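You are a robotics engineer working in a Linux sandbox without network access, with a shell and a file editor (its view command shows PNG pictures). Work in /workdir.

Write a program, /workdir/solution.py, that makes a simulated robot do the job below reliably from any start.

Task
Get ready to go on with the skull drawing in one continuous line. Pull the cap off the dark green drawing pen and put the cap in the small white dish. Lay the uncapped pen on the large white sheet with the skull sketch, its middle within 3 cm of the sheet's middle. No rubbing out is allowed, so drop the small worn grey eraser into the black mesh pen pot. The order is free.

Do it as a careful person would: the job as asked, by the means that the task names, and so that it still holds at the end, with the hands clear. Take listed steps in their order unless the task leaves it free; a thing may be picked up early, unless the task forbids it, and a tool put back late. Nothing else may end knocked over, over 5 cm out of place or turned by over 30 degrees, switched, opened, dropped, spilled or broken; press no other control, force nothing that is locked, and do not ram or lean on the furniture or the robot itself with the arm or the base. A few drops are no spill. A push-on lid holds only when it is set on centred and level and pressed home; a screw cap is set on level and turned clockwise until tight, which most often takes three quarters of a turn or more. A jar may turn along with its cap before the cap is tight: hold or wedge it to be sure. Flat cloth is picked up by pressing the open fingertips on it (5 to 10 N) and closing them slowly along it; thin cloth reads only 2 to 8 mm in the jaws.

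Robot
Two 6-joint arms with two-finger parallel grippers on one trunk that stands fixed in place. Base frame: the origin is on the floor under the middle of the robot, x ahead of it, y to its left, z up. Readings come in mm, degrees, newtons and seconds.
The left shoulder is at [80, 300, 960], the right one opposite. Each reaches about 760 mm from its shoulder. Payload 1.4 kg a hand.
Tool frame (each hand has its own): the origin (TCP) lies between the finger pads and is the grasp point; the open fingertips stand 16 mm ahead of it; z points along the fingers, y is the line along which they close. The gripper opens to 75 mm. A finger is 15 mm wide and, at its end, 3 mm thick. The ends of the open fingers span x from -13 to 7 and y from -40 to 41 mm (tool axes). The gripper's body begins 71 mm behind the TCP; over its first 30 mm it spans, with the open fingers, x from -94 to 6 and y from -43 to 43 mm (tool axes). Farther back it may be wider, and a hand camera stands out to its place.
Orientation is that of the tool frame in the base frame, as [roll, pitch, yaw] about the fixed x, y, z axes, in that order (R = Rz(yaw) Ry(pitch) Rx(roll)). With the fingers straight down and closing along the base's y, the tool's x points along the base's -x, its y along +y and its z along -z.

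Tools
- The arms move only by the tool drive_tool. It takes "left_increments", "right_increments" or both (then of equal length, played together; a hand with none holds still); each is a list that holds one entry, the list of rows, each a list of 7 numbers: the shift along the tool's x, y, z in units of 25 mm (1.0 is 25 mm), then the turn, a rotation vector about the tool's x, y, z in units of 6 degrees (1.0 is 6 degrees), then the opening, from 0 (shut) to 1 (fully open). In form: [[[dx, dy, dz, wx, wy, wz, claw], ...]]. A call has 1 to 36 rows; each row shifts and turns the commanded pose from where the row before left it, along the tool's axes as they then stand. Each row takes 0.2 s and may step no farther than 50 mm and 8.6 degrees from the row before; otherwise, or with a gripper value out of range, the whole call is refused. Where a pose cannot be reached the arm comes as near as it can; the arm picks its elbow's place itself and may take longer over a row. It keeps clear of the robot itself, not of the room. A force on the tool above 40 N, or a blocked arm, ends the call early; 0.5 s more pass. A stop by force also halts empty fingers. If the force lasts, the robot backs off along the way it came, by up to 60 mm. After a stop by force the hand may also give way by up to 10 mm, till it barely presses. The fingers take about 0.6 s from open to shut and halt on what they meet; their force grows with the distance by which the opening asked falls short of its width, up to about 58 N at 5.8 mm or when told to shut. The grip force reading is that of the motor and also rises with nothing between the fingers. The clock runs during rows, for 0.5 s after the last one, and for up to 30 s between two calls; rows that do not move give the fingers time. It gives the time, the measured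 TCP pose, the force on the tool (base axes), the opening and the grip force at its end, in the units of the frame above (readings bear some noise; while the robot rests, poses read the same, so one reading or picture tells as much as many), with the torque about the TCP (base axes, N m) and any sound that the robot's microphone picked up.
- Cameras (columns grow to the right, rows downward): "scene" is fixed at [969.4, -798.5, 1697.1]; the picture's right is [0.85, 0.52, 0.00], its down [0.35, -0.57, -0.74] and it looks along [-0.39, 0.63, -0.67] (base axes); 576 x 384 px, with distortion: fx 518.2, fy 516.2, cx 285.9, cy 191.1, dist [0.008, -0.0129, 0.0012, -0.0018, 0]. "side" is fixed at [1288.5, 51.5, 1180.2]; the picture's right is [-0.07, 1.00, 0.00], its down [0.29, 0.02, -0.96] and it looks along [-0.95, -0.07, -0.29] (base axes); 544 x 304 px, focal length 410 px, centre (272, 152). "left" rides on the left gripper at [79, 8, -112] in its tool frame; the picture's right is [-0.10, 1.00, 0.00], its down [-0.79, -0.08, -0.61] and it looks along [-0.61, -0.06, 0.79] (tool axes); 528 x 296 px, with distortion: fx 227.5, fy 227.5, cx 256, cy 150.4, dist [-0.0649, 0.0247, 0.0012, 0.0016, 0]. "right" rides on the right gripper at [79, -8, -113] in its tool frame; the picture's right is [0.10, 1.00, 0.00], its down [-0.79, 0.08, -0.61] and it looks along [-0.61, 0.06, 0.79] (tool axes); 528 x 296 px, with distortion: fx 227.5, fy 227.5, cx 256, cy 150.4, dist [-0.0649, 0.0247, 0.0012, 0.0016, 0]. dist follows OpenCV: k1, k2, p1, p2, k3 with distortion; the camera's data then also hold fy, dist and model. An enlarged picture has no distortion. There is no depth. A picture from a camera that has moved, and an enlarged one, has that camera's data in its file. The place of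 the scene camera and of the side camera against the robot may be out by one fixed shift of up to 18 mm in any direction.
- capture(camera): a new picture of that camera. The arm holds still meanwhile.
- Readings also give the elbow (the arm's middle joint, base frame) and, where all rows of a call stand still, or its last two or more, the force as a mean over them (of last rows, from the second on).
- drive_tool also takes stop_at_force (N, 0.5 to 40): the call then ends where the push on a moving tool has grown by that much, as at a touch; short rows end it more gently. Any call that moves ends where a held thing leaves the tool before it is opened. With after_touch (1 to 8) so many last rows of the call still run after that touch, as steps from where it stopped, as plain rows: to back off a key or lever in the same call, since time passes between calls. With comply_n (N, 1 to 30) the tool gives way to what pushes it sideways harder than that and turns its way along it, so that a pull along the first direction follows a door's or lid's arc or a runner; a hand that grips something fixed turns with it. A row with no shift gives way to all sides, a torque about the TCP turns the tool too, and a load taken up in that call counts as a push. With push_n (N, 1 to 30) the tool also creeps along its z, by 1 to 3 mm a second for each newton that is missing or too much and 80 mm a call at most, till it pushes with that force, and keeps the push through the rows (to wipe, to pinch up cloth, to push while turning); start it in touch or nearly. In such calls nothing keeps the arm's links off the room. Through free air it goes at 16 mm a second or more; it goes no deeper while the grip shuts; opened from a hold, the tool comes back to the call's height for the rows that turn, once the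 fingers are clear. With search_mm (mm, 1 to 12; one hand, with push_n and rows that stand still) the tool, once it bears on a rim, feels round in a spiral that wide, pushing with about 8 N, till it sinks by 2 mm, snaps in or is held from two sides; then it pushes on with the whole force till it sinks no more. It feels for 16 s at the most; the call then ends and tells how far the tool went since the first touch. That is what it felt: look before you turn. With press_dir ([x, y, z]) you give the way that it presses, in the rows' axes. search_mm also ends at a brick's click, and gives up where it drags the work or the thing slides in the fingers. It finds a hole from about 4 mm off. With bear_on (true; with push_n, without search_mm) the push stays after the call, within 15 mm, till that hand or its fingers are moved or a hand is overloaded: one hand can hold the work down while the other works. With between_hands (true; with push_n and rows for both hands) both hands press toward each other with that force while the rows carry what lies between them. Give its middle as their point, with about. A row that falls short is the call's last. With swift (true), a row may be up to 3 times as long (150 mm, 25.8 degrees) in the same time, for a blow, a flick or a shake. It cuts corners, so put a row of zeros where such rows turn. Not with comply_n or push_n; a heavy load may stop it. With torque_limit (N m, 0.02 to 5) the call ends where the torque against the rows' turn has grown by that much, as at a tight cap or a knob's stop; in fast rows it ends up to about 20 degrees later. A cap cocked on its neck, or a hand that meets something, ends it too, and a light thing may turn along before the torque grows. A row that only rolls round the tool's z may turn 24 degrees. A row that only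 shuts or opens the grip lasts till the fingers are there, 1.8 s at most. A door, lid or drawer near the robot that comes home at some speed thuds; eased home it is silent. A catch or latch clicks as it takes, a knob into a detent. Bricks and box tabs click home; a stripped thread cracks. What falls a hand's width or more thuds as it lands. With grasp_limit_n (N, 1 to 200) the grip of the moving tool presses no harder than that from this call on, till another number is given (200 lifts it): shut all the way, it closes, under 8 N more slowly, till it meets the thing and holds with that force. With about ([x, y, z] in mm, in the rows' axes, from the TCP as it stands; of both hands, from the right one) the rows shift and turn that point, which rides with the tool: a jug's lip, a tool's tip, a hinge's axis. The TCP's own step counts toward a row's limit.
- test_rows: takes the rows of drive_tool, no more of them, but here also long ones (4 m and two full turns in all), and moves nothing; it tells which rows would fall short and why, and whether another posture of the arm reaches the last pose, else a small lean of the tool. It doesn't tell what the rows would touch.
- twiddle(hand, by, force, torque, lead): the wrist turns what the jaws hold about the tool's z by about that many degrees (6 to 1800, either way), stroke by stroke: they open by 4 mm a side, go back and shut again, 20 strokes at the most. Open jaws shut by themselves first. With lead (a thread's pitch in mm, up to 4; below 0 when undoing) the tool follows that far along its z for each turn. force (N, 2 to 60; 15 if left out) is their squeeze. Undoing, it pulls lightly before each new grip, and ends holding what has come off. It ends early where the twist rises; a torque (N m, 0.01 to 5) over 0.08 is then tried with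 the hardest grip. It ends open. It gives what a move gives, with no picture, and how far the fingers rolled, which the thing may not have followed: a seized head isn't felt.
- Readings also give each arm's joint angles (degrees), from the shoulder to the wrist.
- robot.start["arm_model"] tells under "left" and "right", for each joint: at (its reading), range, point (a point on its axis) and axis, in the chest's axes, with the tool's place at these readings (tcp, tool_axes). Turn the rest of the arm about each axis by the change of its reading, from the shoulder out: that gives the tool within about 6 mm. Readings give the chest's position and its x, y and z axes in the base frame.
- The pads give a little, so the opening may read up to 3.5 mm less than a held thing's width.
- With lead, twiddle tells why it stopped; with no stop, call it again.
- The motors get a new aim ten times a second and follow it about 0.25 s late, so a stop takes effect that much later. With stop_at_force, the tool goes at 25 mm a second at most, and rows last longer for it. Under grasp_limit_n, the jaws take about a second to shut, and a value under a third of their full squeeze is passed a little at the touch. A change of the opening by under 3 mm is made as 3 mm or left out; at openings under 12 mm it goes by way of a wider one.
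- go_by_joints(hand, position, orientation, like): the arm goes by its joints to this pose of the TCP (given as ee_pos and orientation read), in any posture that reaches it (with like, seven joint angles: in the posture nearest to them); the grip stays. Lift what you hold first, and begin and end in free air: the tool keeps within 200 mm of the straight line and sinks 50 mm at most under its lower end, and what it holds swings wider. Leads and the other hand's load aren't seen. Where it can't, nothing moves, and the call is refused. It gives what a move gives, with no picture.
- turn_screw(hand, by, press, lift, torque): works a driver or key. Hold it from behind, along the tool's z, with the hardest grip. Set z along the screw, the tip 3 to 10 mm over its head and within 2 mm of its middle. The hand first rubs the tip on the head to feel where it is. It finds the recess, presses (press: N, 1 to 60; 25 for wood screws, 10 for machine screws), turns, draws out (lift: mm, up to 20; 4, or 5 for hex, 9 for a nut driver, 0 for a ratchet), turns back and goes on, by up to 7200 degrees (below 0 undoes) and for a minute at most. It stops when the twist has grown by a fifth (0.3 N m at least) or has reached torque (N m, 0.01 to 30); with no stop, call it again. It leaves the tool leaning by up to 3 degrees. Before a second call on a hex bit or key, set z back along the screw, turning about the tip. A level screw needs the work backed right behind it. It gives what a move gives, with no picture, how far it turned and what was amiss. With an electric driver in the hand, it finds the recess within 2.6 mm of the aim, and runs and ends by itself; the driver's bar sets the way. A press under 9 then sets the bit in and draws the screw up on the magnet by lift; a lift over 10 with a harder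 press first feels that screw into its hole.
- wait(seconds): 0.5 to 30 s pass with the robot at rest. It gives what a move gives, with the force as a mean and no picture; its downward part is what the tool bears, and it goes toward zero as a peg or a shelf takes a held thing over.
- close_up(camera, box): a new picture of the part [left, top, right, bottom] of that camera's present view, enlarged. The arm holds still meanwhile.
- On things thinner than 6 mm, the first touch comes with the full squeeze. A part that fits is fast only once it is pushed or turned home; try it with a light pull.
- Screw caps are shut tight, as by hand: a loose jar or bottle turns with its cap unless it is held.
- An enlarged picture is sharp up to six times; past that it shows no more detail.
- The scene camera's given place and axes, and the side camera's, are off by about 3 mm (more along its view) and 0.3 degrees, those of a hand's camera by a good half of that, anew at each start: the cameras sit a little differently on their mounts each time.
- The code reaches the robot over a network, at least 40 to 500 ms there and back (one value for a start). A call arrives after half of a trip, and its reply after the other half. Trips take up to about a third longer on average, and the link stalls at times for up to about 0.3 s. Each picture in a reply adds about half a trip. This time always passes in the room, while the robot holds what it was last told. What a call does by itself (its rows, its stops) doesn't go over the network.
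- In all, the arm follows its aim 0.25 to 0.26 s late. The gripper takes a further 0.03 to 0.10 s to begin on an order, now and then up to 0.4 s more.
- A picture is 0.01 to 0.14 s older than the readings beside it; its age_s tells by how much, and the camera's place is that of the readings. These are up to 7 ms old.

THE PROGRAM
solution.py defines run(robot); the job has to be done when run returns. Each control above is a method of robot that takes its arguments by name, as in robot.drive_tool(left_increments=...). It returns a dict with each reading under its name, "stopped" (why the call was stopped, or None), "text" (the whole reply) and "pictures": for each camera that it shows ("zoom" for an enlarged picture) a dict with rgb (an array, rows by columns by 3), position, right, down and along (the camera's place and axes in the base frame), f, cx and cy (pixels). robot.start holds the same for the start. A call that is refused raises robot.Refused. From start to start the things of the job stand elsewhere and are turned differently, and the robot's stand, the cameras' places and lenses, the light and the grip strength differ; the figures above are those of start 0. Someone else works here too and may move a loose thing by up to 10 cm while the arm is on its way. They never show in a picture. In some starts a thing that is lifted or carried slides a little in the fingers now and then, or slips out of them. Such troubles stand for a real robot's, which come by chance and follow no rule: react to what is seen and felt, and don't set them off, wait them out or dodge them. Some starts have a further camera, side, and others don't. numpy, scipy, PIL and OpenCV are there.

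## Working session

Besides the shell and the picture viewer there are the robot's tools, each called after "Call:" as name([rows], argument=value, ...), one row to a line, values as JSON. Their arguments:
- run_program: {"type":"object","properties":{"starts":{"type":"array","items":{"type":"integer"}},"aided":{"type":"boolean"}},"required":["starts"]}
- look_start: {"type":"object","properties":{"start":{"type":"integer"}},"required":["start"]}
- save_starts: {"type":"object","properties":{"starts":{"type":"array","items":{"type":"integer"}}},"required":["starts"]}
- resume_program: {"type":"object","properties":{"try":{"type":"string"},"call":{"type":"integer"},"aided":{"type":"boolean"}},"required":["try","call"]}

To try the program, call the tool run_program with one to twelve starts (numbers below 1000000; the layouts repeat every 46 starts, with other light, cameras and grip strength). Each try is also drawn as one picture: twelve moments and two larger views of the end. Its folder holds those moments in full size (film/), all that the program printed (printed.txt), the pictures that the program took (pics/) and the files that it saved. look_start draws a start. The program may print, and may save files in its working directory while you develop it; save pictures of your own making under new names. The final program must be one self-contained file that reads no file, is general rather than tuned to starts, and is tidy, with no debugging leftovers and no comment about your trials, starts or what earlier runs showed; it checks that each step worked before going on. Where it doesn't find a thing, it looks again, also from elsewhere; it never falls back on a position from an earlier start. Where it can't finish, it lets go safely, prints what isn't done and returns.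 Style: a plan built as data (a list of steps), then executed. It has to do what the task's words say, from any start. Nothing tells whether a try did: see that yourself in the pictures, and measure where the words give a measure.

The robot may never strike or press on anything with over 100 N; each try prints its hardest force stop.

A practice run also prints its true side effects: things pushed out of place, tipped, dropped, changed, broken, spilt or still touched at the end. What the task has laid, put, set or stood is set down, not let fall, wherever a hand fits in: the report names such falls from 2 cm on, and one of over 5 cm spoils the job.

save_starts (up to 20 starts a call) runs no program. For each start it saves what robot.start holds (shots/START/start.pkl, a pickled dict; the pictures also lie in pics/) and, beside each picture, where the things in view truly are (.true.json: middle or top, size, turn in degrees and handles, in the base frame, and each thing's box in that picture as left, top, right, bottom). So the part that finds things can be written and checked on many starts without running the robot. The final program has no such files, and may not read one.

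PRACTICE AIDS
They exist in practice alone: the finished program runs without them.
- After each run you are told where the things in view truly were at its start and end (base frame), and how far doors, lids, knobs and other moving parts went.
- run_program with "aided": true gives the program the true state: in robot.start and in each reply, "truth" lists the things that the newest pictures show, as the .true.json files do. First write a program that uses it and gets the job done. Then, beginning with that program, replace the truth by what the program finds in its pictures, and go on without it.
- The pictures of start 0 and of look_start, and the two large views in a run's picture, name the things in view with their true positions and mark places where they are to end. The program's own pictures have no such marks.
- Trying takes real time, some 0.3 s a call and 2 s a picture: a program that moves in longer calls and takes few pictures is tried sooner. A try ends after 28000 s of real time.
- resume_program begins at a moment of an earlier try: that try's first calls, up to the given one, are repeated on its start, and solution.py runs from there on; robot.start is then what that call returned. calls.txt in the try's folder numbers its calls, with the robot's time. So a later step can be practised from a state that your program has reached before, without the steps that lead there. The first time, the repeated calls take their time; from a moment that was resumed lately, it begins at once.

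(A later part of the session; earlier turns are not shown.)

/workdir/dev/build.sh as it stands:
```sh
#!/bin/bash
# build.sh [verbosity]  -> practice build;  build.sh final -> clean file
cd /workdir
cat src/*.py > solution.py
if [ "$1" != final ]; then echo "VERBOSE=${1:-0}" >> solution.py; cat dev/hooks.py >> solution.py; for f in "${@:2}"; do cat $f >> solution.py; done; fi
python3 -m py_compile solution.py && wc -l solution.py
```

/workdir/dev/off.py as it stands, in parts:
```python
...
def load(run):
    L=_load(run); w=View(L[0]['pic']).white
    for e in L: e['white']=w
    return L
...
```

View /workdir/dev/free.png

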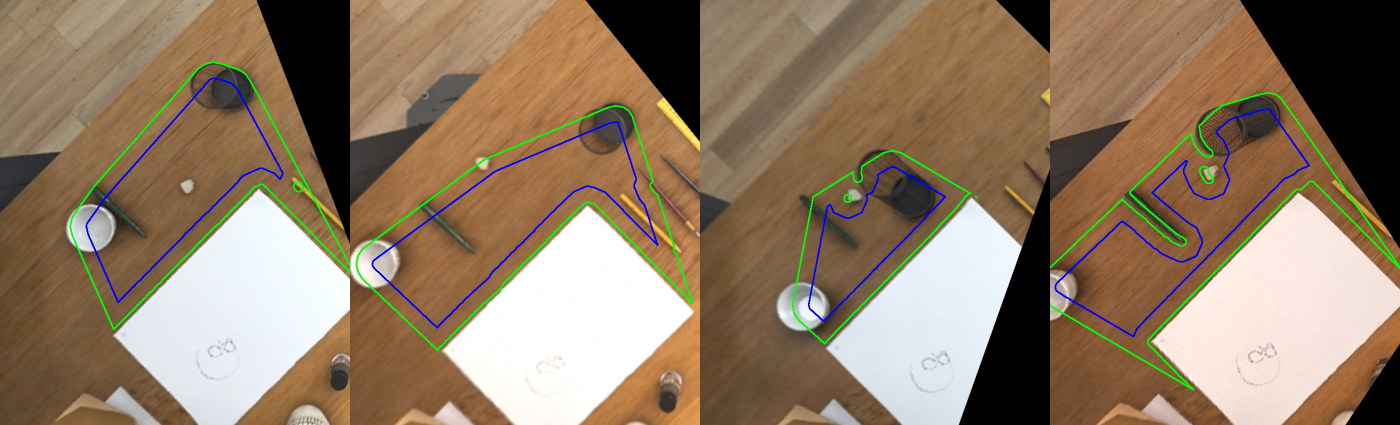

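```bash
cd /workdir && cat dev/crowd2.py; python3 - <<'EOF'
import pickle, numpy as np
np.set_printoptions(suppress=True, precision=1)
for d in ['046_start9','046_start1']:
    L = pickle.load(open(f'/workdir/runs/{d}/log.pkl','rb'))
    for e in L[:14]: print(d, e['n'], e['cam'], e['zoom'], e['state'][:3], {k: v[:2] for k,v in e['spots'].items()})
EOF
```

```text
# ============ practice: pretend that the dish (or pot) is in the way, to try shifting it
_mr = Job.make_room; CROWD = []
def make_room(self, name, grips):
    if not CROWD:
        CROWD.append(1)
        rng = np.random.default_rng(int(abs(self.desk.camera.position[0]) * 10))
        for which in WHICH:
            goal = self.spots[which] + SHIFT * direction(rng.uniform(0, 360) if which == 'dish' else rng.uniform(100, 260))
            say('!! shifting', which, 'by', goal - self.spots[which], level=0)
            self.shift(which, goal)
        raise SystemExit
    return _mr(self, name, grips)
Job.make_room = make_room
_run2 = run
def run(robot):
    with contextlib.suppress(SystemExit): _run2(robot)
WHICH = ['dish']
046_start9 3 scene False [0. 0. 0.] {}
046_start9 4 scene True [0. 0. 0.] {}
046_start9 5 scene True [0. 0. 0.] {}
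046_start9 6 scene True [0. 0. 0.] {}
046_start9 7 scene True [0. 0. 0.] {}
046_start9 8 scene True [0. 0. 0.] {'sheet': array([661.2, 242. ])}
046_start9 9 scene True [0. 0. 0.] {'sheet': array([661.2, 242. ]), 'dish': array([388.9, 207. ])}
046_start9 10 scene True [0. 0. 0.] {'sheet': array([661.2, 242. ]), 'dish': array([388.9, 207. ]), 'pot': array([587.5, -16.9])}
046_start9 11 scene True [0. 0. 0.] {'sheet': array([661.2, 242. ]), 'dish': array([388.9, 207. ]), 'pot': array([587.5, -16.9]), 'eraser': array([473., -16.])}
046_start9 12 scene False [15.7 -4.9 -9.2] {'sheet': array([681.3, 237.8]), 'dish': array([412.5, 203.2]), 'pot': array([608.6, -17.8]), 'eraser': array([495.5, -16.9]), 'capped pen': array([454.1,  41.2])}
046_start9 13 scene True [15.7 -4.9 -9.2] {'sheet': array([681.3, 237.8]), 'dish': array([412.5, 203.2]), 'pot': array([608.6, -17.8]), 'eraser': array([495.5, -16.9]), 'capped pen': array([454.1,  41.2])}
046_start9 16 left False [15.4 -2.4 -9.3] {'sheet': array([681.3, 237.8]), 'dish': array([412.5, 203.2]), 'pot': array([608.6, -17.8]), 'eraser': array([496.5, -16.4]), 'capped pen': array([454.1,  41.2])}
046_start9 17 scene False [15.4 -2.4 -9.3] {'sheet': array([681.1, 240.3]), 'dish': array([412.3, 205.7]), 'pot': array([608.5, -15.3]), 'eraser': array([496.3, -13.9]), 'capped pen': array([454. ,  43.7])}
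046_start9 19 left False [ 14.8  -2.6 -11.3] {'sheet': array([683.5, 242.6]), 'dish': array([416.2, 205.7]), 'pot': array([608.6, -13.9]), 'eraser': array([495.3, -14.4]), 'capped pen': array([455.1,  44.7])}
046_start1 3 scene False [0. 0. 0.] {}
046_start1 4 scene True [0. 0. 0.] {}
046_start1 5 scene True [0. 0. 0.] {}
046_start1 6 scene True [0. 0. 0.] {}
046_start1 7 scene True [0. 0. 0.] {}
046_start1 8 scene True [0. 0. 0.] {'sheet': array([622.4, 226.7])}
046_start1 9 scene True [0. 0. 0.] {'sheet': array([622.4, 226.7]), 'dish': array([188.9, 159.1])}
046_start1 10 scene True [0. 0. 0.] {'sheet': array([622.4, 226.7]), 'dish': array([188.9, 159.1]), 'pot': array([ 576.1, -179.1])}
046_start1 11 scene True [0. 0. 0.] {'sheet': array([622.4, 226.7]), 'dish': array([188.9, 159.1]), 'pot': array([ 576.1, -179.1]), 'eraser': array([487.6, -68.2])}
046_start1 12 scene False [ 10.   -5.4 -15.3] {'sheet': array([641.8, 207.6]), 'dish': array([218.3, 141.6]), 'pot': array([ 596.5, -188.8]), 'eraser': array([510. , -80.5]), 'capped pen': array([407.9,  11.9])}
046_start1 13 scene True [ 10.   -5.4 -15.3] {'sheet': array([641.8, 207.6]), 'dish': array([218.3, 141.6]), 'pot': array([ 596.5, -188.8]), 'eraser': array([510. , -80.5]), 'capped pen': array([407.9,  11.9])}
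046_start1 16 right False [  7.3  -2.9 -22.2] {'sheet': array([641.8, 207.6]), 'dish': array([218.3, 141.6]), 'pot': array([ 596.5, -188.8]), 'eraser': array([510. , -80.5]), 'capped pen': array([407.9,  11.9])}
046_start1 17 scene False [  7.3  -2.9 -22.2] {'sheet': array([643.4, 204. ]), 'dish': array([224.4, 138.7]), 'pot': array([ 598.6, -188.2]), 'eraser': array([513., -81.]), 'capped pen': array([412. ,  10.4])}
046_start1 19 right False [  8.9  -3.3 -21.9] {'sheet': array([638.7, 206.5]), 'dish': array([254.1,  70.9]), 'pot': array([ 601.7, -188.2]), 'eraser': array([513., -81.]), 'capped pen': array([413.3,  10.6])}
```

```bash
cd /workdir && dev/build.sh final && awk 'length>120' solution.py; python3 -m pyflakes solution.py 2>&1 | head; grep -n -i -E 'truth|open\(|pickle|imwrite|debug|todo|print' solution.py; cp solution.py dev/final_v3.py; rm -rf dev/src_v3; cp -r src dev/src_v3
```

```text
1565 solution.py
python3.13: No module named pyflakes
250:    def footprint(self, points):
286:        seen *= (depth > 20) & (self.footprint(points) < coarsest)
693:        return view.rays(view.pixels(points)[0]), np.reshape(found, (-1, 2)), np.maximum(view.footprint(points) / 2, 1)
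1563:        print(f"Not done: {step.task} ({reason}).")
1565:        print("The job is done.")
```

Call:
run_program(starts=[956,945,959,921,923,926,929,932,935,938,941,948])

```text
start 956: the program ran to its end; ended at 217 s after 146 calls; force stops 0; side effects: none; picture: runs/047_start956/film.png
truly, at the start (base frame, mm): drawing pen middle [411.0, 12.0, 756.0], turned 133.0 degrees; mixing dish middle [362.0, 31.0, 765.0], turned -135.0 degrees; drawing sheet middle [639.0, 209.0, 750.0], its own corners [[390.0, 250.0, 750.0], [679.0, -42.0, 758.0], [890.0, 169.0, 754.0], [593.0, 465.0, 754.0]], 100% lying open; worn eraser middle [537.0, -47.0, 754.0], turned 10.0 degrees; pen pot middle [625.0, -238.0, 799.0], turned -30.0 degrees; blank sheet middle [441.0, 527.0, 750.0], its own corners [[262.0, 500.0, 750.0], [407.0, 349.0, 753.0], [620.0, 555.0, 757.0], [475.0, 706.0, 750.0]], 100% lying open; brown wrapping paper middle [297.0, 514.0, 752.0], its own corners [[133.0, 507.0, 750.0], [330.0, 389.0, 752.0], [475.0, 516.0, 753.0], [217.0, 689.0, 756.0]], 100% lying open; buff packing paper middle [318.0, 542.0, 752.0], its own corners [[117.0, 575.0, 756.0], [341.0, 357.0, 760.0], [509.0, 515.0, 761.0], [286.0, 745.0, 756.0]], 100% lying open; pen cap middle [367.0, -27.0, 756.0], turned 133.0 degrees; white pastel pencil middle [640.0, 547.0, 754.0], turned -52.0 degrees; model skull middle [782.0, 496.0, 826.0], turned -5.0 degrees
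truly, at the end (base frame, mm): drawing pen middle [642.0, 211.0, 756.0], turned -128.0 degrees; mixing dish middle [362.0, 31.0, 765.0], turned -135.0 degrees; drawing sheet middle [641.0, 213.0, 750.0], its own corners [[392.0, 255.0, 750.0], [680.0, -38.0, 758.0], [892.0, 171.0, 754.0], [597.0, 470.0, 754.0]], 100% lying open; worn eraser middle [620.0, -253.0, 758.0], turned -58.0 degrees; pen pot middle [625.0, -238.0, 799.0], turned -30.0 degrees; brown wrapping paper middle [297.0, 514.0, 752.0], its own corners [[133.0, 507.0, 750.0], [330.0, 389.0, 752.0], [475.0, 516.0, 753.0], [217.0, 689.0, 756.0]], 100% lying open; buff packing paper middle [318.0, 542.0, 752.0], its own corners [[117.0, 575.0, 756.0], [341.0, 357.0, 760.0], [509.0, 515.0, 761.0], [286.0, 745.0, 756.0]], 100% lying open; blank sheet middle [441.0, 527.0, 750.0], its own corners [[262.0, 500.0, 750.0], [407.0, 349.0, 753.0], [620.0, 555.0, 757.0], [475.0, 706.0, 750.0]], 100% lying open; white pastel pencil middle [640.0, 547.0, 754.0], turned -52.0 degrees; turntable plate middle [594.0, 764.0, 788.0], turned to -0.0 degrees (shut 0.0, open 360.0); model turntable middle [594.0, 764.0, 765.0], turned -45.0 degrees
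truly, parts that move: turntable plate turns from 0 (shut) to 360 (open) degrees: -0 at the start, -0 to -0 on the way, -0 at the end
The job is done.

start 945: the program ran to its end; ended at 164 s after 140 calls; force stops 0; side effects: none; picture: runs/047_start945/film.png
truly, at the start (base frame, mm): drawing pen middle [376.0, 48.0, 756.0], turned 133.0 degrees; mixing dish middle [332.0, 153.0, 765.0], turned -165.0 degrees; drawing sheet middle [603.0, 245.0, 750.0], its own corners [[354.0, 285.0, 750.0], [643.0, -7.0, 758.0], [854.0, 204.0, 754.0], [557.0, 501.0, 754.0]], 100% lying open; worn eraser middle [525.0, -115.0, 754.0], turned -28.0 degrees; pen pot middle [496.0, 33.0, 799.0], turned 109.0 degrees; blank sheet middle [406.0, 563.0, 750.0], its own corners [[226.0, 535.0, 750.0], [372.0, 384.0, 753.0], [585.0, 591.0, 757.0], [440.0, 741.0, 750.0]], 100% lying open; brown wrapping paper middle [262.0, 550.0, 752.0], its own corners [[98.0, 543.0, 750.0], [294.0, 424.0, 752.0], [439.0, 551.0, 753.0], [181.0, 724.0, 756.0]], 100% lying open; pen cap middle [332.0, 9.0, 756.0], turned 133.0 degrees; buff packing paper middle [283.0, 578.0, 752.0], its own corners [[81.0, 611.0, 756.0], [306.0, 392.0, 760.0], [474.0, 550.0, 761.0], [251.0, 780.0, 756.0]], 100% lying open; white pastel pencil middle [605.0, 582.0, 754.0], turned -52.0 degrees; ink bottle cap middle [809.0, 341.0, 803.0], turned -25.0 degrees; ink bottle middle [809.0, 341.0, 778.0], turned -25.0 degrees; model skull middle [747.0, 531.0, 826.0], turned -5.0 degrees
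truly, at the end (base frame, mm): drawing pen middle [598.0, 242.0, 756.0], turned 41.0 degrees; mixing dish middle [332.0, 153.0, 765.0], turned -165.0 degrees; drawing sheet middle [598.0, 240.0, 750.0], its own corners [[349.0, 277.0, 750.0], [642.0, -10.0, 758.0], [850.0, 204.0, 754.0], [549.0, 496.0, 754.0]], 100% lying open; worn eraser middle [500.0, 39.0, 758.0], turned 108.0 degrees; pen pot middle [496.0, 33.0, 799.0], turned 109.0 degrees; brown wrapping paper middle [262.0, 550.0, 752.0], its own corners [[98.0, 543.0, 750.0], [294.0, 424.0, 752.0], [439.0, 551.0, 753.0], [181.0, 724.0, 756.0]], 100% lying open; buff packing paper middle [283.0, 578.0, 752.0], its own corners [[81.0, 611.0, 756.0], [306.0, 392.0, 760.0], [474.0, 550.0, 761.0], [251.0, 780.0, 756.0]], 100% lying open; blank sheet middle [406.0, 563.0, 750.0], its own corners [[226.0, 535.0, 750.0], [372.0, 384.0, 753.0], [585.0, 591.0, 757.0], [440.0, 741.0, 750.0]], 100% lying open; white pastel pencil middle [605.0, 582.0, 754.0], turned -52.0 degrees; pen cap middle [335.0, 152.0, 763.0], turned 10.0 degrees; turntable plate middle [559.0, 799.0, 788.0], turned to -0.0 degrees (shut 0.0, open 360.0)
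truly, parts that move: turntable plate turns from 0 (shut) to 360 (open) degrees: -0 at the start, -0 to -0 on the way, -0 at the end
The job is done.

start 959: the program ran to its end; ended at 180 s after 123 calls; force stops 0; side effects: none; picture: runs/047_start959/film.png
truly, at the start (base frame, mm): drawing pen middle [447.0, -23.0, 756.0], turned 133.0 degrees; mixing dish middle [404.0, 52.0, 765.0], turned 172.0 degrees; drawing sheet middle [674.0, 174.0, 750.0], its own corners [[425.0, 215.0, 750.0], [714.0, -77.0, 758.0], [925.0, 133.0, 754.0], [628.0, 430.0, 754.0]], 100% lying open; worn eraser middle [442.0, -132.0, 754.0], turned 134.0 degrees; pen pot middle [685.0, -269.0, 799.0], turned 128.0 degrees; brown wrapping paper middle [333.0, 479.0, 752.0], its own corners [[169.0, 472.0, 750.0], [365.0, 353.0, 752.0], [510.0, 480.0, 753.0], [252.0, 654.0, 756.0]], 100% lying open; blank sheet middle [477.0, 492.0, 750.0], its own corners [[297.0, 464.0, 750.0], [443.0, 313.0, 753.0], [656.0, 520.0, 757.0], [510.0, 671.0, 750.0]], 100% lying open; buff packing paper middle [354.0, 507.0, 752.0], its own corners [[152.0, 540.0, 756.0], [377.0, 322.0, 760.0], [545.0, 480.0, 761.0], [321.0, 709.0, 756.0]], 100% lying open; pen cap middle [402.0, -62.0, 756.0], turned 133.0 degrees; white pastel pencil middle [675.0, 512.0, 754.0], turned -52.0 degrees
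truly, at the end (base frame, mm): drawing pen middle [667.0, 176.0, 756.0], turned -99.0 degrees; mixing dish middle [404.0, 52.0, 765.0], turned 172.0 degrees; drawing sheet middle [672.0, 180.0, 750.0], its own corners [[423.0, 223.0, 750.0], [709.0, -72.0, 758.0], [923.0, 137.0, 754.0], [628.0, 436.0, 754.0]], 100% lying open; worn eraser middle [696.0, -284.0, 763.0], turned -159.0 degrees; pen pot middle [685.0, -269.0, 799.0], turned 128.0 degrees; brown wrapping paper middle [333.0, 479.0, 752.0], its own corners [[169.0, 472.0, 750.0], [365.0, 353.0, 752.0], [510.0, 480.0, 753.0], [252.0, 654.0, 756.0]], 100% lying open; buff packing paper middle [354.0, 507.0, 752.0], its own corners [[152.0, 540.0, 756.0], [377.0, 322.0, 760.0], [545.0, 480.0, 761.0], [321.0, 709.0, 756.0]], 100% lying open; blank sheet middle [477.0, 492.0, 750.0], its own corners [[297.0, 464.0, 750.0], [443.0, 313.0, 753.0], [656.0, 520.0, 757.0], [510.0, 671.0, 750.0]], 100% lying open; white pastel pencil middle [675.0, 512.0, 754.0], turned -52.0 degrees; turntable plate middle [629.0, 728.0, 788.0], turned to -0.0 degrees (shut 0.0, open 360.0)
truly, parts that move: turntable plate turns from 0 (shut) to 360 (open) degrees: -0 at the start, -0 to -0 on the way, -0 at the end
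The job is done.

start 921: the program ran to its end; ended at 241 s after 182 calls; force stops 0; side effects: none; picture: runs/047_start921/film.png
truly, at the start (base frame, mm): drawing pen middle [411.0, 12.0, 756.0], turned 133.0 degrees; mixing dish middle [219.0, 141.0, 765.0], turned 150.0 degrees; drawing sheet middle [639.0, 209.0, 750.0], its own corners [[390.0, 250.0, 750.0], [679.0, -42.0, 758.0], [890.0, 169.0, 754.0], [593.0, 465.0, 754.0]], 100% lying open; worn eraser middle [508.0, -81.0, 754.0], turned 14.0 degrees; pen pot middle [600.0, -188.0, 799.0], turned -178.0 degrees; blank sheet middle [441.0, 527.0, 750.0], its own corners [[262.0, 500.0, 750.0], [407.0, 349.0, 753.0], [620.0, 555.0, 757.0], [475.0, 706.0, 750.0]], 100% lying open; brown wrapping paper middle [297.0, 514.0, 752.0], its own corners [[133.0, 507.0, 750.0], [330.0, 389.0, 752.0], [475.0, 516.0, 753.0], [217.0, 689.0, 756.0]], 100% lying open; buff packing paper middle [318.0, 542.0, 752.0], its own corners [[117.0, 575.0, 756.0], [341.0, 357.0, 760.0], [509.0, 515.0, 761.0], [286.0, 745.0, 756.0]], 100% lying open; pen cap middle [367.0, -27.0, 756.0], turned 133.0 degrees; white pastel pencil middle [640.0, 547.0, 754.0], turned -52.0 degrees; model skull middle [782.0, 496.0, 826.0], turned -5.0 degrees
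truly, at the end (base frame, mm): drawing pen middle [642.0, 200.0, 756.0], turned 59.0 degrees; mixing dish middle [219.0, 141.0, 765.0], turned 150.0 degrees; drawing sheet middle [639.0, 209.0, 750.0], its own corners [[390.0, 249.0, 750.0], [679.0, -42.0, 758.0], [890.0, 170.0, 754.0], [592.0, 465.0, 754.0]], 100% lying open; worn eraser middle [603.0, -163.0, 765.0], turned 173.0 degrees; pen pot middle [600.0, -188.0, 799.0], turned -177.0 degrees; brown wrapping paper middle [297.0, 514.0, 752.0], its own corners [[133.0, 507.0, 750.0], [330.0, 389.0, 752.0], [475.0, 516.0, 753.0], [217.0, 689.0, 756.0]], 100% lying open; buff packing paper middle [318.0, 542.0, 752.0], its own corners [[117.0, 575.0, 756.0], [341.0, 357.0, 760.0], [509.0, 515.0, 761.0], [286.0, 745.0, 756.0]], 100% lying open; blank sheet middle [441.0, 527.0, 750.0], its own corners [[262.0, 500.0, 750.0], [407.0, 349.0, 753.0], [620.0, 555.0, 757.0], [475.0, 706.0, 750.0]], 100% lying open; pen cap middle [229.0, 143.0, 763.0], turned 0.0 degrees; turntable plate middle [594.0, 764.0, 788.0], turned to -0.0 degrees (shut 0.0, open 360.0)
truly, parts that move: turntable plate turns from 0 (shut) to 360 (open) degrees: -0 at the start, -0 to -0 on the way, -0 at the end
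The job is done.

start 923: the program ran to its end; ended at 140 s after 124 calls; force stops 0; side effects: none; picture: runs/047_start923/film.png
truly, at the start (base frame, mm): drawing pen middle [376.0, 48.0, 756.0], turned 133.0 degrees; mixing dish middle [249.0, 139.0, 765.0], turned -82.0 degrees; drawing sheet middle [603.0, 245.0, 750.0], its own corners [[354.0, 285.0, 750.0], [643.0, -7.0, 758.0], [854.0, 204.0, 754.0], [557.0, 501.0, 754.0]], 100% lying open; worn eraser middle [545.0, -215.0, 754.0], turned -117.0 degrees; pen pot middle [510.0, -78.0, 799.0], turned -175.0 degrees; blank sheet middle [406.0, 563.0, 750.0], its own corners [[226.0, 535.0, 750.0], [372.0, 384.0, 753.0], [585.0, 591.0, 757.0], [440.0, 741.0, 750.0]], 100% lying open; brown wrapping paper middle [262.0, 550.0, 752.0], its own corners [[98.0, 543.0, 750.0], [294.0, 424.0, 752.0], [439.0, 551.0, 753.0], [181.0, 724.0, 756.0]], 100% lying open; pen cap middle [332.0, 9.0, 756.0], turned 133.0 degrees; buff packing paper middle [283.0, 578.0, 752.0], its own corners [[81.0, 611.0, 756.0], [306.0, 392.0, 760.0], [474.0, 550.0, 761.0], [251.0, 780.0, 756.0]], 100% lying open; white pastel pencil middle [605.0, 582.0, 754.0], turned -52.0 degrees; ink bottle cap middle [809.0, 341.0, 803.0], turned -25.0 degrees; ink bottle middle [809.0, 341.0, 778.0], turned -25.0 degrees; model skull middle [747.0, 531.0, 826.0], turned -5.0 degrees
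truly, at the end (base frame, mm): drawing pen middle [598.0, 244.0, 756.0], turned -147.0 degrees; mixing dish middle [249.0, 140.0, 765.0], turned -82.0 degrees; drawing sheet middle [604.0, 245.0, 750.0], its own corners [[355.0, 285.0, 750.0], [644.0, -7.0, 758.0], [855.0, 204.0, 754.0], [557.0, 500.0, 754.0]], 100% lying open; worn eraser middle [502.0, -100.0, 758.0], turned -69.0 degrees; pen pot middle [510.0, -78.0, 799.0], turned -175.0 degrees; brown wrapping paper middle [262.0, 550.0, 752.0], its own corners [[98.0, 543.0, 750.0], [294.0, 424.0, 752.0], [439.0, 551.0, 753.0], [181.0, 724.0, 756.0]], 100% lying open; buff packing paper middle [283.0, 578.0, 752.0], its own corners [[81.0, 611.0, 756.0], [306.0, 392.0, 760.0], [474.0, 550.0, 761.0], [251.0, 780.0, 756.0]], 100% lying open; blank sheet middle [406.0, 563.0, 750.0], its own corners [[226.0, 535.0, 750.0], [372.0, 384.0, 753.0], [585.0, 591.0, 757.0], [440.0, 741.0, 750.0]], 100% lying open; white pastel pencil middle [605.0, 582.0, 754.0], turned -52.0 degrees; pen cap middle [254.0, 146.0, 763.0], turned -180.0 degrees; turntable plate middle [559.0, 799.0, 788.0], turned to -0.0 degrees (shut 0.0, open 360.0); model turntable middle [559.0, 799.0, 765.0], turned -45.0 degrees
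truly, parts that move: turntable plate turns from 0 (shut) to 360 (open) degrees: -0 at the start, -0 to -0 on the way, -0 at the end
The job is done.

start 926: the program ran to its end; ended at 143 s after 128 calls; force stops 0; side effects: none; picture: runs/047_start926/film.png
truly, at the start (base frame, mm): drawing pen middle [411.0, 12.0, 756.0], turned 133.0 degrees; mixing dish middle [402.0, 99.0, 765.0], turned -60.0 degrees; drawing sheet middle [639.0, 209.0, 750.0], its own corners [[390.0, 250.0, 750.0], [679.0, -42.0, 758.0], [890.0, 169.0, 754.0], [593.0, 465.0, 754.0]], 100% lying open; worn eraser middle [360.0, -128.0, 754.0], turned -109.0 degrees; pen pot middle [630.0, -170.0, 799.0], turned 24.0 degrees; blank sheet middle [441.0, 527.0, 750.0], its own corners [[262.0, 500.0, 750.0], [407.0, 349.0, 753.0], [620.0, 555.0, 757.0], [475.0, 706.0, 750.0]], 100% lying open; brown wrapping paper middle [297.0, 514.0, 752.0], its own corners [[133.0, 507.0, 750.0], [330.0, 389.0, 752.0], [475.0, 516.0, 753.0], [217.0, 689.0, 756.0]], 100% lying open; buff packing paper middle [318.0, 542.0, 752.0], its own corners [[117.0, 575.0, 756.0], [341.0, 357.0, 760.0], [509.0, 515.0, 761.0], [286.0, 745.0, 756.0]], 100% lying open; pen cap middle [367.0, -27.0, 756.0], turned 133.0 degrees; white pastel pencil middle [640.0, 547.0, 754.0], turned -52.0 degrees; model skull middle [782.0, 496.0, 826.0], turned -5.0 degrees
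truly, at the end (base frame, mm): drawing pen middle [636.0, 204.0, 756.0], turned -129.0 degrees; mixing dish middle [402.0, 99.0, 765.0], turned -60.0 degrees; drawing sheet middle [639.0, 209.0, 750.0], its own corners [[390.0, 250.0, 750.0], [679.0, -42.0, 758.0], [890.0, 169.0, 754.0], [593.0, 465.0, 754.0]], 100% lying open; worn eraser middle [626.0, -190.0, 758.0], turned 61.0 degrees; pen pot middle [630.0, -171.0, 799.0], turned 24.0 degrees; brown wrapping paper middle [297.0, 514.0, 752.0], its own corners [[133.0, 507.0, 750.0], [330.0, 389.0, 752.0], [475.0, 516.0, 753.0], [217.0, 689.0, 756.0]], 100% lying open; buff packing paper middle [318.0, 542.0, 752.0], its own corners [[117.0, 575.0, 756.0], [341.0, 357.0, 760.0], [509.0, 515.0, 761.0], [286.0, 745.0, 756.0]], 100% lying open; blank sheet middle [441.0, 527.0, 750.0], its own corners [[262.0, 500.0, 750.0], [407.0, 349.0, 753.0], [620.0, 555.0, 757.0], [475.0, 706.0, 750.0]], 100% lying open; white pastel pencil middle [640.0, 547.0, 754.0], turned -52.0 degrees; pen cap middle [404.0, 103.0, 763.0], turned 179.0 degrees; turntable plate middle [594.0, 764.0, 788.0], turned to -0.0 degrees (shut 0.0, open 360.0); model turntable middle [594.0, 764.0, 765.0], turned -45.0 degrees
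truly, parts that move: turntable plate turns from 0 (shut) to 360 (open) degrees: -0 at the start, -0 to -0 on the way, -0 at the end
The job is done.

start 929: the program ran to its end; ended at 145 s after 121 calls; force stops 0; side effects: none; picture: runs/047_start929/film.png
truly, at the start (base frame, mm): drawing pen middle [447.0, 48.0, 756.0], turned 133.0 degrees; mixing dish middle [403.0, 208.0, 765.0], turned -95.0 degrees; drawing sheet middle [674.0, 245.0, 750.0], its own corners [[425.0, 285.0, 750.0], [714.0, -7.0, 758.0], [925.0, 204.0, 754.0], [628.0, 501.0, 754.0]], 100% lying open; worn eraser middle [486.0, -9.0, 754.0], turned -54.0 degrees; pen pot middle [600.0, -9.0, 799.0], turned -26.0 degrees; brown wrapping paper middle [333.0, 550.0, 752.0], its own corners [[169.0, 543.0, 750.0], [365.0, 424.0, 752.0], [510.0, 551.0, 753.0], [252.0, 724.0, 756.0]], 100% lying open; blank sheet middle [477.0, 563.0, 750.0], its own corners [[297.0, 535.0, 750.0], [443.0, 384.0, 753.0], [656.0, 591.0, 757.0], [510.0, 741.0, 750.0]], 100% lying open; buff packing paper middle [354.0, 578.0, 752.0], its own corners [[152.0, 611.0, 756.0], [377.0, 392.0, 760.0], [545.0, 550.0, 761.0], [321.0, 780.0, 756.0]], 100% lying open; pen cap middle [402.0, 9.0, 756.0], turned 133.0 degrees; white pastel pencil middle [675.0, 582.0, 754.0], turned -52.0 degrees
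truly, at the end (base frame, mm): drawing pen middle [663.0, 247.0, 756.0], turned -99.0 degrees; mixing dish middle [403.0, 208.0, 765.0], turned -95.0 degrees; drawing sheet middle [676.0, 245.0, 750.0], its own corners [[428.0, 287.0, 750.0], [715.0, -6.0, 758.0], [928.0, 203.0, 754.0], [632.0, 501.0, 754.0]], 100% lying open; worn eraser middle [609.0, -15.0, 764.0], turned -24.0 degrees; pen pot middle [600.0, -9.0, 799.0], turned -26.0 degrees; brown wrapping paper middle [333.0, 550.0, 752.0], its own corners [[169.0, 543.0, 750.0], [365.0, 424.0, 752.0], [510.0, 551.0, 753.0], [252.0, 724.0, 756.0]], 100% lying open; buff packing paper middle [354.0, 578.0, 752.0], its own corners [[152.0, 611.0, 756.0], [377.0, 392.0, 760.0], [545.0, 550.0, 761.0], [321.0, 780.0, 756.0]], 100% lying open; blank sheet middle [477.0, 563.0, 750.0], its own corners [[297.0, 535.0, 750.0], [443.0, 384.0, 753.0], [656.0, 591.0, 757.0], [510.0, 741.0, 750.0]], 100% lying open; pen cap middle [409.0, 208.0, 763.0], turned 159.0 degrees; white pastel pencil middle [675.0, 582.0, 754.0], turned -52.0 degrees
The job is done.

start 932: the program ran to its end; ended at 228 s after 157 calls; force stops 0; side effects: none; picture: runs/047_start932/film.png
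truly, at the start (base frame, mm): drawing pen middle [447.0, 48.0, 756.0], turned 133.0 degrees; mixing dish middle [354.0, 260.0, 765.0], turned 6.0 degrees; drawing sheet middle [674.0, 245.0, 750.0], its own corners [[425.0, 285.0, 750.0], [714.0, -7.0, 758.0], [925.0, 204.0, 754.0], [628.0, 501.0, 754.0]], 100% lying open; worn eraser middle [444.0, -41.0, 754.0], turned -127.0 degrees; pen pot middle [672.0, -190.0, 799.0], turned -161.0 degrees; brown wrapping paper middle [333.0, 550.0, 752.0], its own corners [[169.0, 543.0, 750.0], [365.0, 424.0, 752.0], [510.0, 551.0, 753.0], [252.0, 724.0, 756.0]], 100% lying open; blank sheet middle [477.0, 563.0, 750.0], its own corners [[297.0, 535.0, 750.0], [443.0, 384.0, 753.0], [656.0, 591.0, 757.0], [510.0, 741.0, 750.0]], 100% lying open; buff packing paper middle [354.0, 578.0, 752.0], its own corners [[152.0, 611.0, 756.0], [377.0, 392.0, 760.0], [545.0, 550.0, 761.0], [321.0, 780.0, 756.0]], 100% lying open; pen cap middle [402.0, 9.0, 756.0], turned 133.0 degrees; white pastel pencil middle [675.0, 582.0, 754.0], turned -52.0 degrees
truly, at the end (base frame, mm): drawing pen middle [666.0, 248.0, 756.0], turned 60.0 degrees; mixing dish middle [354.0, 260.0, 765.0], turned 6.0 degrees; drawing sheet middle [674.0, 245.0, 750.0], its own corners [[426.0, 285.0, 750.0], [715.0, -6.0, 758.0], [926.0, 205.0, 754.0], [628.0, 501.0, 754.0]], 100% lying open; worn eraser middle [684.0, -179.0, 764.0], turned 127.0 degrees; pen pot middle [673.0, -190.0, 799.0], turned -161.0 degrees; brown wrapping paper middle [333.0, 550.0, 752.0], its own corners [[169.0, 543.0, 750.0], [365.0, 424.0, 752.0], [510.0, 551.0, 753.0], [252.0, 724.0, 756.0]], 100% lying open; buff packing paper middle [354.0, 578.0, 752.0], its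 own corners [[152.0, 611.0, 756.0], [377.0, 392.0, 760.0], [545.0, 550.0, 761.0], [321.0, 780.0, 756.0]], 100% lying open; blank sheet middle [477.0, 563.0, 750.0], its own corners [[297.0, 535.0, 750.0], [443.0, 384.0, 753.0], [656.0, 591.0, 757.0], [510.0, 741.0, 750.0]], 100% lying open; pen cap middle [362.0, 262.0, 763.0], turned -20.0 degrees; white pastel pencil middle [675.0, 582.0, 754.0], turned -52.0 degrees
The job is done.

start 935: the program ran to its end; ended at 133 s after 118 calls; force stops 0; side effects: none; picture: runs/047_start935/film.png
truly, at the start (base frame, mm): drawing pen middle [447.0, -23.0, 756.0], turned 133.0 degrees; mixing dish middle [305.0, 225.0, 765.0], turned -116.0 degrees; drawing sheet middle [674.0, 174.0, 750.0], its own corners [[425.0, 215.0, 750.0], [714.0, -77.0, 758.0], [925.0, 133.0, 754.0], [628.0, 430.0, 754.0]], 100% lying open; worn eraser middle [601.0, -312.0, 754.0], turned 122.0 degrees; pen pot middle [554.0, -148.0, 799.0], turned 129.0 degrees; brown wrapping paper middle [333.0, 479.0, 752.0], its own corners [[169.0, 472.0, 750.0], [365.0, 353.0, 752.0], [510.0, 480.0, 753.0], [252.0, 654.0, 756.0]], 100% lying open; blank sheet middle [477.0, 492.0, 750.0], its own corners [[297.0, 464.0, 750.0], [443.0, 313.0, 753.0], [656.0, 520.0, 757.0], [510.0, 671.0, 750.0]], 100% lying open; buff packing paper middle [354.0, 507.0, 752.0], its own corners [[152.0, 540.0, 756.0], [377.0, 322.0, 760.0], [545.0, 480.0, 761.0], [321.0, 709.0, 756.0]], 100% lying open; pen cap middle [402.0, -62.0, 756.0], turned 133.0 degrees; white pastel pencil middle [675.0, 512.0, 754.0], turned -52.0 degrees
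truly, at the end (base frame, mm): drawing pen middle [664.0, 174.0, 756.0], turned -100.0 degrees; mixing dish middle [305.0, 225.0, 765.0], turned -116.0 degrees; drawing sheet middle [673.0, 172.0, 750.0], its own corners [[425.0, 215.0, 750.0], [712.0, -79.0, 758.0], [924.0, 130.0, 754.0], [629.0, 429.0, 754.0]], 100% lying open; worn eraser middle [550.0, -151.0, 758.0], turned 147.0 degrees; pen pot middle [554.0, -148.0, 799.0], turned 129.0 degrees; brown wrapping paper middle [333.0, 479.0, 752.0], its own corners [[169.0, 472.0, 750.0], [365.0, 353.0, 752.0], [510.0, 480.0, 753.0], [252.0, 654.0, 756.0]], 100% lying open; buff packing paper middle [354.0, 507.0, 752.0], its own corners [[152.0, 540.0, 756.0], [377.0, 322.0, 760.0], [545.0, 480.0, 761.0], [321.0, 709.0, 756.0]], 100% lying open; blank sheet middle [477.0, 492.0, 750.0], its own corners [[297.0, 464.0, 750.0], [443.0, 313.0, 753.0], [656.0, 520.0, 757.0], [510.0, 671.0, 750.0]], 100% lying open; pen cap middle [309.0, 225.0, 763.0], turned 179.0 degrees; white pastel pencil middle [675.0, 512.0, 754.0], turned -52.0 degrees; turntable plate middle [629.0, 728.0, 788.0], turned to -0.0 degrees (shut 0.0, open 360.0)
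truly, parts that move: turntable plate turns from 0 (shut) to 360 (open) degrees: -0 at the start, -0 to -0 on the way, -0 at the end
The job is done.

start 938: the program ran to its end; ended at 146 s after 122 calls; force stops 0; side effects: none; picture: runs/047_start938/film.png
truly, at the start (base frame, mm): drawing pen middle [411.0, 12.0, 756.0], turned 133.0 degrees; mixing dish middle [280.0, 243.0, 765.0], turned -37.0 degrees; drawing sheet middle [639.0, 209.0, 750.0], its own corners [[390.0, 250.0, 750.0], [679.0, -42.0, 758.0], [890.0, 169.0, 754.0], [593.0, 465.0, 754.0]], 100% lying open; worn eraser middle [503.0, 2.0, 754.0], turned 115.0 degrees; pen pot middle [672.0, -188.0, 799.0], turned -1.0 degrees; blank sheet middle [441.0, 527.0, 750.0], its own corners [[262.0, 500.0, 750.0], [407.0, 349.0, 753.0], [620.0, 555.0, 757.0], [475.0, 706.0, 750.0]], 100% lying open; brown wrapping paper middle [297.0, 514.0, 752.0], its own corners [[133.0, 507.0, 750.0], [330.0, 389.0, 752.0], [475.0, 516.0, 753.0], [217.0, 689.0, 756.0]], 100% lying open; buff packing paper middle [318.0, 542.0, 752.0], its own corners [[117.0, 575.0, 756.0], [341.0, 357.0, 760.0], [509.0, 515.0, 761.0], [286.0, 745.0, 756.0]], 100% lying open; pen cap middle [367.0, -27.0, 756.0], turned 133.0 degrees; white pastel pencil middle [640.0, 547.0, 754.0], turned -52.0 degrees; model skull middle [782.0, 496.0, 826.0], turned -5.0 degrees
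truly, at the end (base frame, mm): drawing pen middle [632.0, 212.0, 756.0], turned -140.0 degrees; mixing dish middle [280.0, 243.0, 765.0], turned -37.0 degrees; drawing sheet middle [636.0, 209.0, 750.0], its own corners [[386.0, 246.0, 750.0], [679.0, -42.0, 758.0], [887.0, 171.0, 754.0], [586.0, 464.0, 754.0]], 100% lying open; worn eraser middle [675.0, -187.0, 758.0], turned 121.0 degrees; pen pot middle [672.0, -188.0, 799.0], turned -1.0 degrees; brown wrapping paper middle [297.0, 514.0, 752.0], its own corners [[133.0, 507.0, 750.0], [330.0, 389.0, 752.0], [475.0, 516.0, 753.0], [217.0, 689.0, 756.0]], 100% lying open; buff packing paper middle [318.0, 542.0, 752.0], its own corners [[117.0, 575.0, 756.0], [341.0, 357.0, 760.0], [509.0, 515.0, 761.0], [286.0, 745.0, 756.0]], 100% lying open; blank sheet middle [441.0, 527.0, 750.0], its own corners [[262.0, 500.0, 750.0], [407.0, 349.0, 753.0], [620.0, 555.0, 757.0], [475.0, 706.0, 750.0]], 100% lying open; pen cap middle [285.0, 248.0, 763.0], turned -176.0 degrees; white pastel pencil middle [640.0, 547.0, 754.0], turned -52.0 degrees; turntable plate middle [594.0, 764.0, 788.0], turned to -0.0 degrees (shut 0.0, open 360.0); model turntable middle [594.0, 764.0, 765.0], turned -45.0 degrees
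truly, parts that move: turntable plate turns from 0 (shut) to 360 (open) degrees: -0 at the start, -0 to -0 on the way, -0 at the end
The job is done.

start 941: the program ran to its end; ended at 134 s after 116 calls; force stops 0; side effects: none; picture: runs/047_start941/film.png
truly, at the start (base frame, mm): drawing pen middle [376.0, 48.0, 756.0], turned 133.0 degrees; mixing dish middle [288.0, 135.0, 765.0], turned 112.0 degrees; drawing sheet middle [603.0, 245.0, 750.0], its own corners [[354.0, 285.0, 750.0], [643.0, -7.0, 758.0], [854.0, 204.0, 754.0], [557.0, 501.0, 754.0]], 100% lying open; worn eraser middle [435.0, -8.0, 754.0], turned 23.0 degrees; pen pot middle [549.0, -18.0, 799.0], turned -79.0 degrees; blank sheet middle [406.0, 563.0, 750.0], its own corners [[226.0, 535.0, 750.0], [372.0, 384.0, 753.0], [585.0, 591.0, 757.0], [440.0, 741.0, 750.0]], 100% lying open; brown wrapping paper middle [262.0, 550.0, 752.0], its own corners [[98.0, 543.0, 750.0], [294.0, 424.0, 752.0], [439.0, 551.0, 753.0], [181.0, 724.0, 756.0]], 100% lying open; buff packing paper middle [283.0, 578.0, 752.0], its own corners [[81.0, 611.0, 756.0], [306.0, 392.0, 760.0], [474.0, 550.0, 761.0], [251.0, 780.0, 756.0]], 100% lying open; pen cap middle [332.0, 9.0, 756.0], turned 133.0 degrees; white pastel pencil middle [605.0, 582.0, 754.0], turned -52.0 degrees; ink bottle cap middle [809.0, 341.0, 803.0], turned -25.0 degrees; ink bottle middle [809.0, 341.0, 778.0], turned -25.0 degrees; model skull middle [747.0, 531.0, 826.0], turned -5.0 degrees
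truly, at the end (base frame, mm): drawing pen middle [600.0, 238.0, 756.0], turned -149.0 degrees; mixing dish middle [287.0, 136.0, 765.0], turned 111.0 degrees; drawing sheet middle [605.0, 248.0, 750.0], its own corners [[356.0, 288.0, 750.0], [645.0, -4.0, 758.0], [856.0, 207.0, 754.0], [558.0, 503.0, 754.0]], 100% lying open; worn eraser middle [545.0, -17.0, 758.0], turned 1.0 degrees; pen pot middle [549.0, -18.0, 799.0], turned -79.0 degrees; brown wrapping paper middle [262.0, 550.0, 752.0], its own corners [[98.0, 543.0, 750.0], [294.0, 424.0, 752.0], [439.0, 551.0, 753.0], [181.0, 724.0, 756.0]], 100% lying open; buff packing paper middle [283.0, 578.0, 752.0], its own corners [[81.0, 611.0, 756.0], [306.0, 392.0, 760.0], [474.0, 550.0, 761.0], [251.0, 780.0, 756.0]], 100% lying open; blank sheet middle [406.0, 563.0, 750.0], its own corners [[226.0, 535.0, 750.0], [372.0, 384.0, 753.0], [585.0, 591.0, 757.0], [440.0, 741.0, 750.0]], 100% lying open; white pastel pencil middle [605.0, 582.0, 754.0], turned -52.0 degrees; pen cap middle [288.0, 141.0, 763.0], turned -174.0 degrees; turntable plate middle [559.0, 799.0, 788.0], turned to -0.0 degrees (shut 0.0, open 360.0)
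truly, parts that move: turntable plate turns from 0 (shut) to 360 (open) degrees: -0 at the start, -0 to -0 on the way, -0 at the end
The job is done.

start 948: the program ran to its end; ended at 204 s after 167 calls; force stops 0; side effects: none; picture: runs/047_start948/film.png
truly, at the start (base frame, mm): drawing pen middle [447.0, -23.0, 756.0], turned 133.0 degrees; mixing dish middle [340.0, 127.0, 765.0], turned 52.0 degrees; drawing sheet middle [674.0, 174.0, 750.0], its own corners [[425.0, 215.0, 750.0], [714.0, -77.0, 758.0], [925.0, 133.0, 754.0], [628.0, 430.0, 754.0]], 100% lying open; worn eraser middle [511.0, -216.0, 754.0], turned 96.0 degrees; pen pot middle [687.0, -175.0, 799.0], turned 10.0 degrees; brown wrapping paper middle [333.0, 479.0, 752.0], its own corners [[169.0, 472.0, 750.0], [365.0, 353.0, 752.0], [510.0, 480.0, 753.0], [252.0, 654.0, 756.0]], 100% lying open; blank sheet middle [477.0, 492.0, 750.0], its own corners [[297.0, 464.0, 750.0], [443.0, 313.0, 753.0], [656.0, 520.0, 757.0], [510.0, 671.0, 750.0]], 100% lying open; buff packing paper middle [354.0, 507.0, 752.0], its own corners [[152.0, 540.0, 756.0], [377.0, 322.0, 760.0], [545.0, 480.0, 761.0], [321.0, 709.0, 756.0]], 100% lying open; pen cap middle [402.0, -62.0, 756.0], turned 133.0 degrees; white pastel pencil middle [675.0, 512.0, 754.0], turned -52.0 degrees
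truly, at the end (base frame, mm): drawing pen middle [664.0, 178.0, 756.0], turned 61.0 degrees; mixing dish middle [340.0, 127.0, 765.0], turned 52.0 degrees; drawing sheet middle [671.0, 171.0, 750.0], its own corners [[422.0, 209.0, 750.0], [713.0, -80.0, 758.0], [923.0, 132.0, 754.0], [623.0, 426.0, 754.0]], 100% lying open; worn eraser middle [698.0, -166.0, 758.0], turned 96.0 degrees; pen pot middle [687.0, -175.0, 799.0], turned 10.0 degrees; brown wrapping paper middle [333.0, 479.0, 752.0], its own corners [[169.0, 472.0, 750.0], [365.0, 353.0, 752.0], [510.0, 480.0, 753.0], [252.0, 654.0, 756.0]], 100% lying open; buff packing paper middle [354.0, 507.0, 752.0], its own corners [[152.0, 540.0, 756.0], [377.0, 322.0, 760.0], [545.0, 480.0, 761.0], [321.0, 709.0, 756.0]], 100% lying open; blank sheet middle [477.0, 492.0, 750.0], its own corners [[297.0, 464.0, 750.0], [443.0, 313.0, 753.0], [656.0, 520.0, 757.0], [510.0, 671.0, 750.0]], 100% lying open; pen cap middle [345.0, 123.0, 763.0], turned -19.0 degrees; white pastel pencil middle [675.0, 512.0, 754.0], turned -52.0 degrees; turntable plate middle [629.0, 728.0, 788.0], turned to -0.0 degrees (shut 0.0, open 360.0)
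truly, parts that move: turntable plate turns from 0 (shut) to 360 (open) degrees: -0 at the start, -0 to -0 on the way, -0 at the end
The job is done.
```

```bash
cd /workdir && for s in 956 959 921 932 948 945; do ls runs/047_start$s/pics | grep png | tail -3 | tr '\n' ' '; echo; done; head -30 runs/047_start921/calls.txt | cut -c1-200; ls runs/047_start921
```

```text
164_zoom.png 165_scene.png 166_zoom.png 
139_zoom.png 140_scene.png 141_zoom.png 
203_zoom.png 204_scene.png 205_zoom.png 
178_zoom.png 179_scene.png 180_zoom.png 
187_zoom.png 188_scene.png 189_zoom.png 
155_zoom.png 156_scene.png 157_zoom.png 
1 2.2 s drive_tool
2 4.3 s drive_tool
3 4.5 s capture
4 4.9 s close_up
5 5.3 s close_up
6 5.7 s close_up
7 6.0 s close_up
8 7.8 s close_up
9 8.3 s close_up
10 8.8 s close_up
11 9.4 s close_up
12 11.2 s capture
13 11.7 s close_up
14 13.4 s drive_tool
15 17.4 s drive_tool
16 17.6 s capture
17 18.8 s capture
18 21.3 s drive_tool
19 21.5 s capture
20 23.8 s drive_tool
21 24.0 s capture
22 25.7 s drive_tool
23 26.9 s drive_tool
24 27.8 s drive_tool
25 30.2 s drive_tool
26 31.8 s drive_tool
27 35.3 s drive_tool
28 35.5 s capture
29 36.5 s capture
30 37.9 s drive_tool
calls.txt
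film
film.png
pics
printed.txt
solution.py
```

View /workdir/runs/047_start921/film.png

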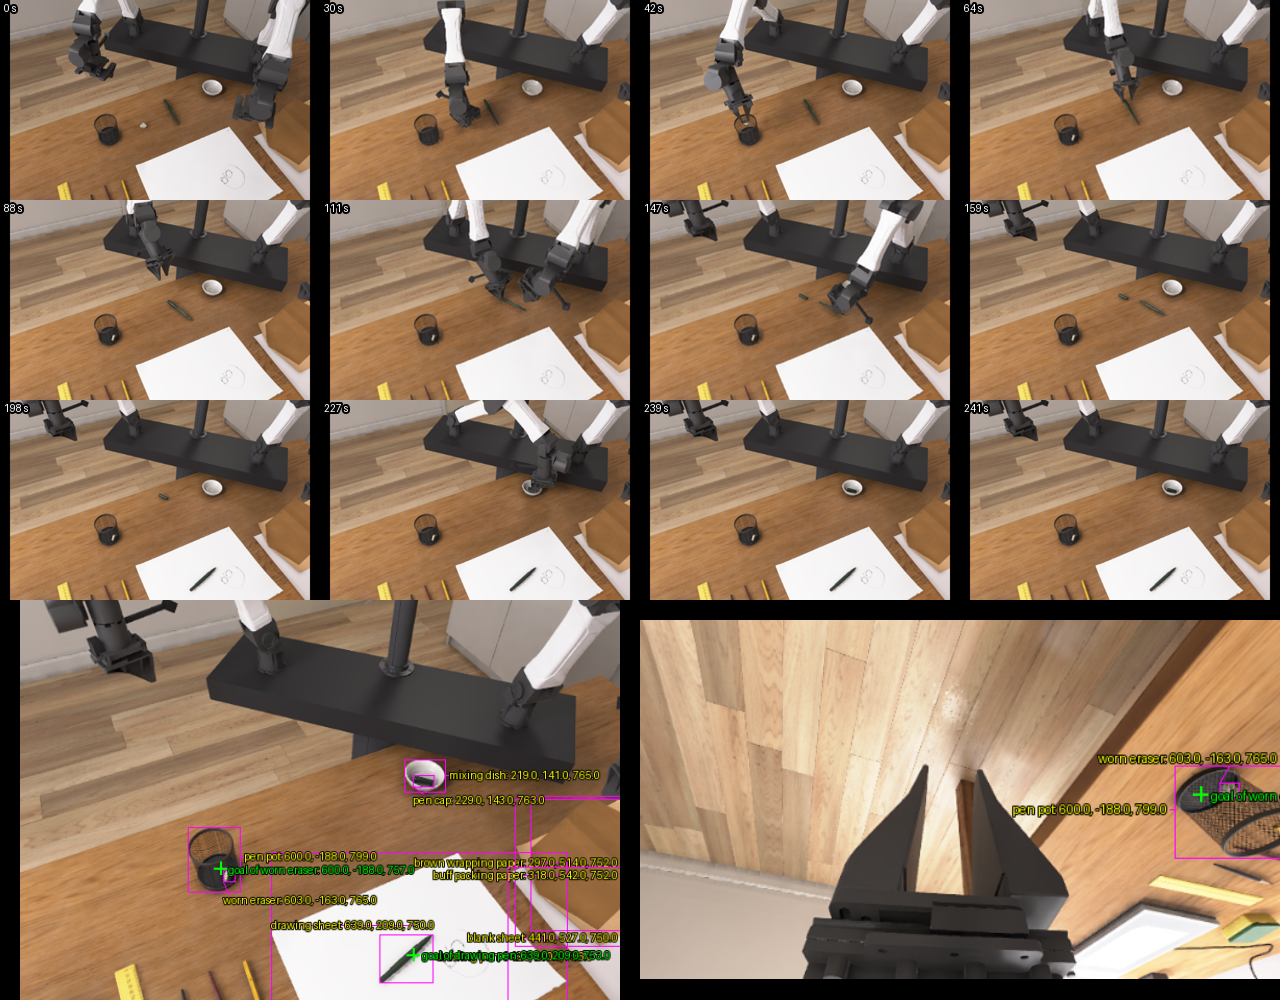

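```bash
cd /workdir && python3 - <<'EOF'
import cv2, numpy as np
ims=[cv2.resize(cv2.imread(f'runs/047_start{s}/pics/{n}_zoom.png'),(432,288)) for s,n in ((956,166),(959,141))]
cv2.imwrite('dev/m1.png', np.hstack(ims))
ims=[cv2.imread(f'runs/047_start{s}/film.png')[:600] for s in (932,948)]
cv2.imwrite('dev/m2.png', np.vstack(ims))
EOF
```

```text
(no output)
```

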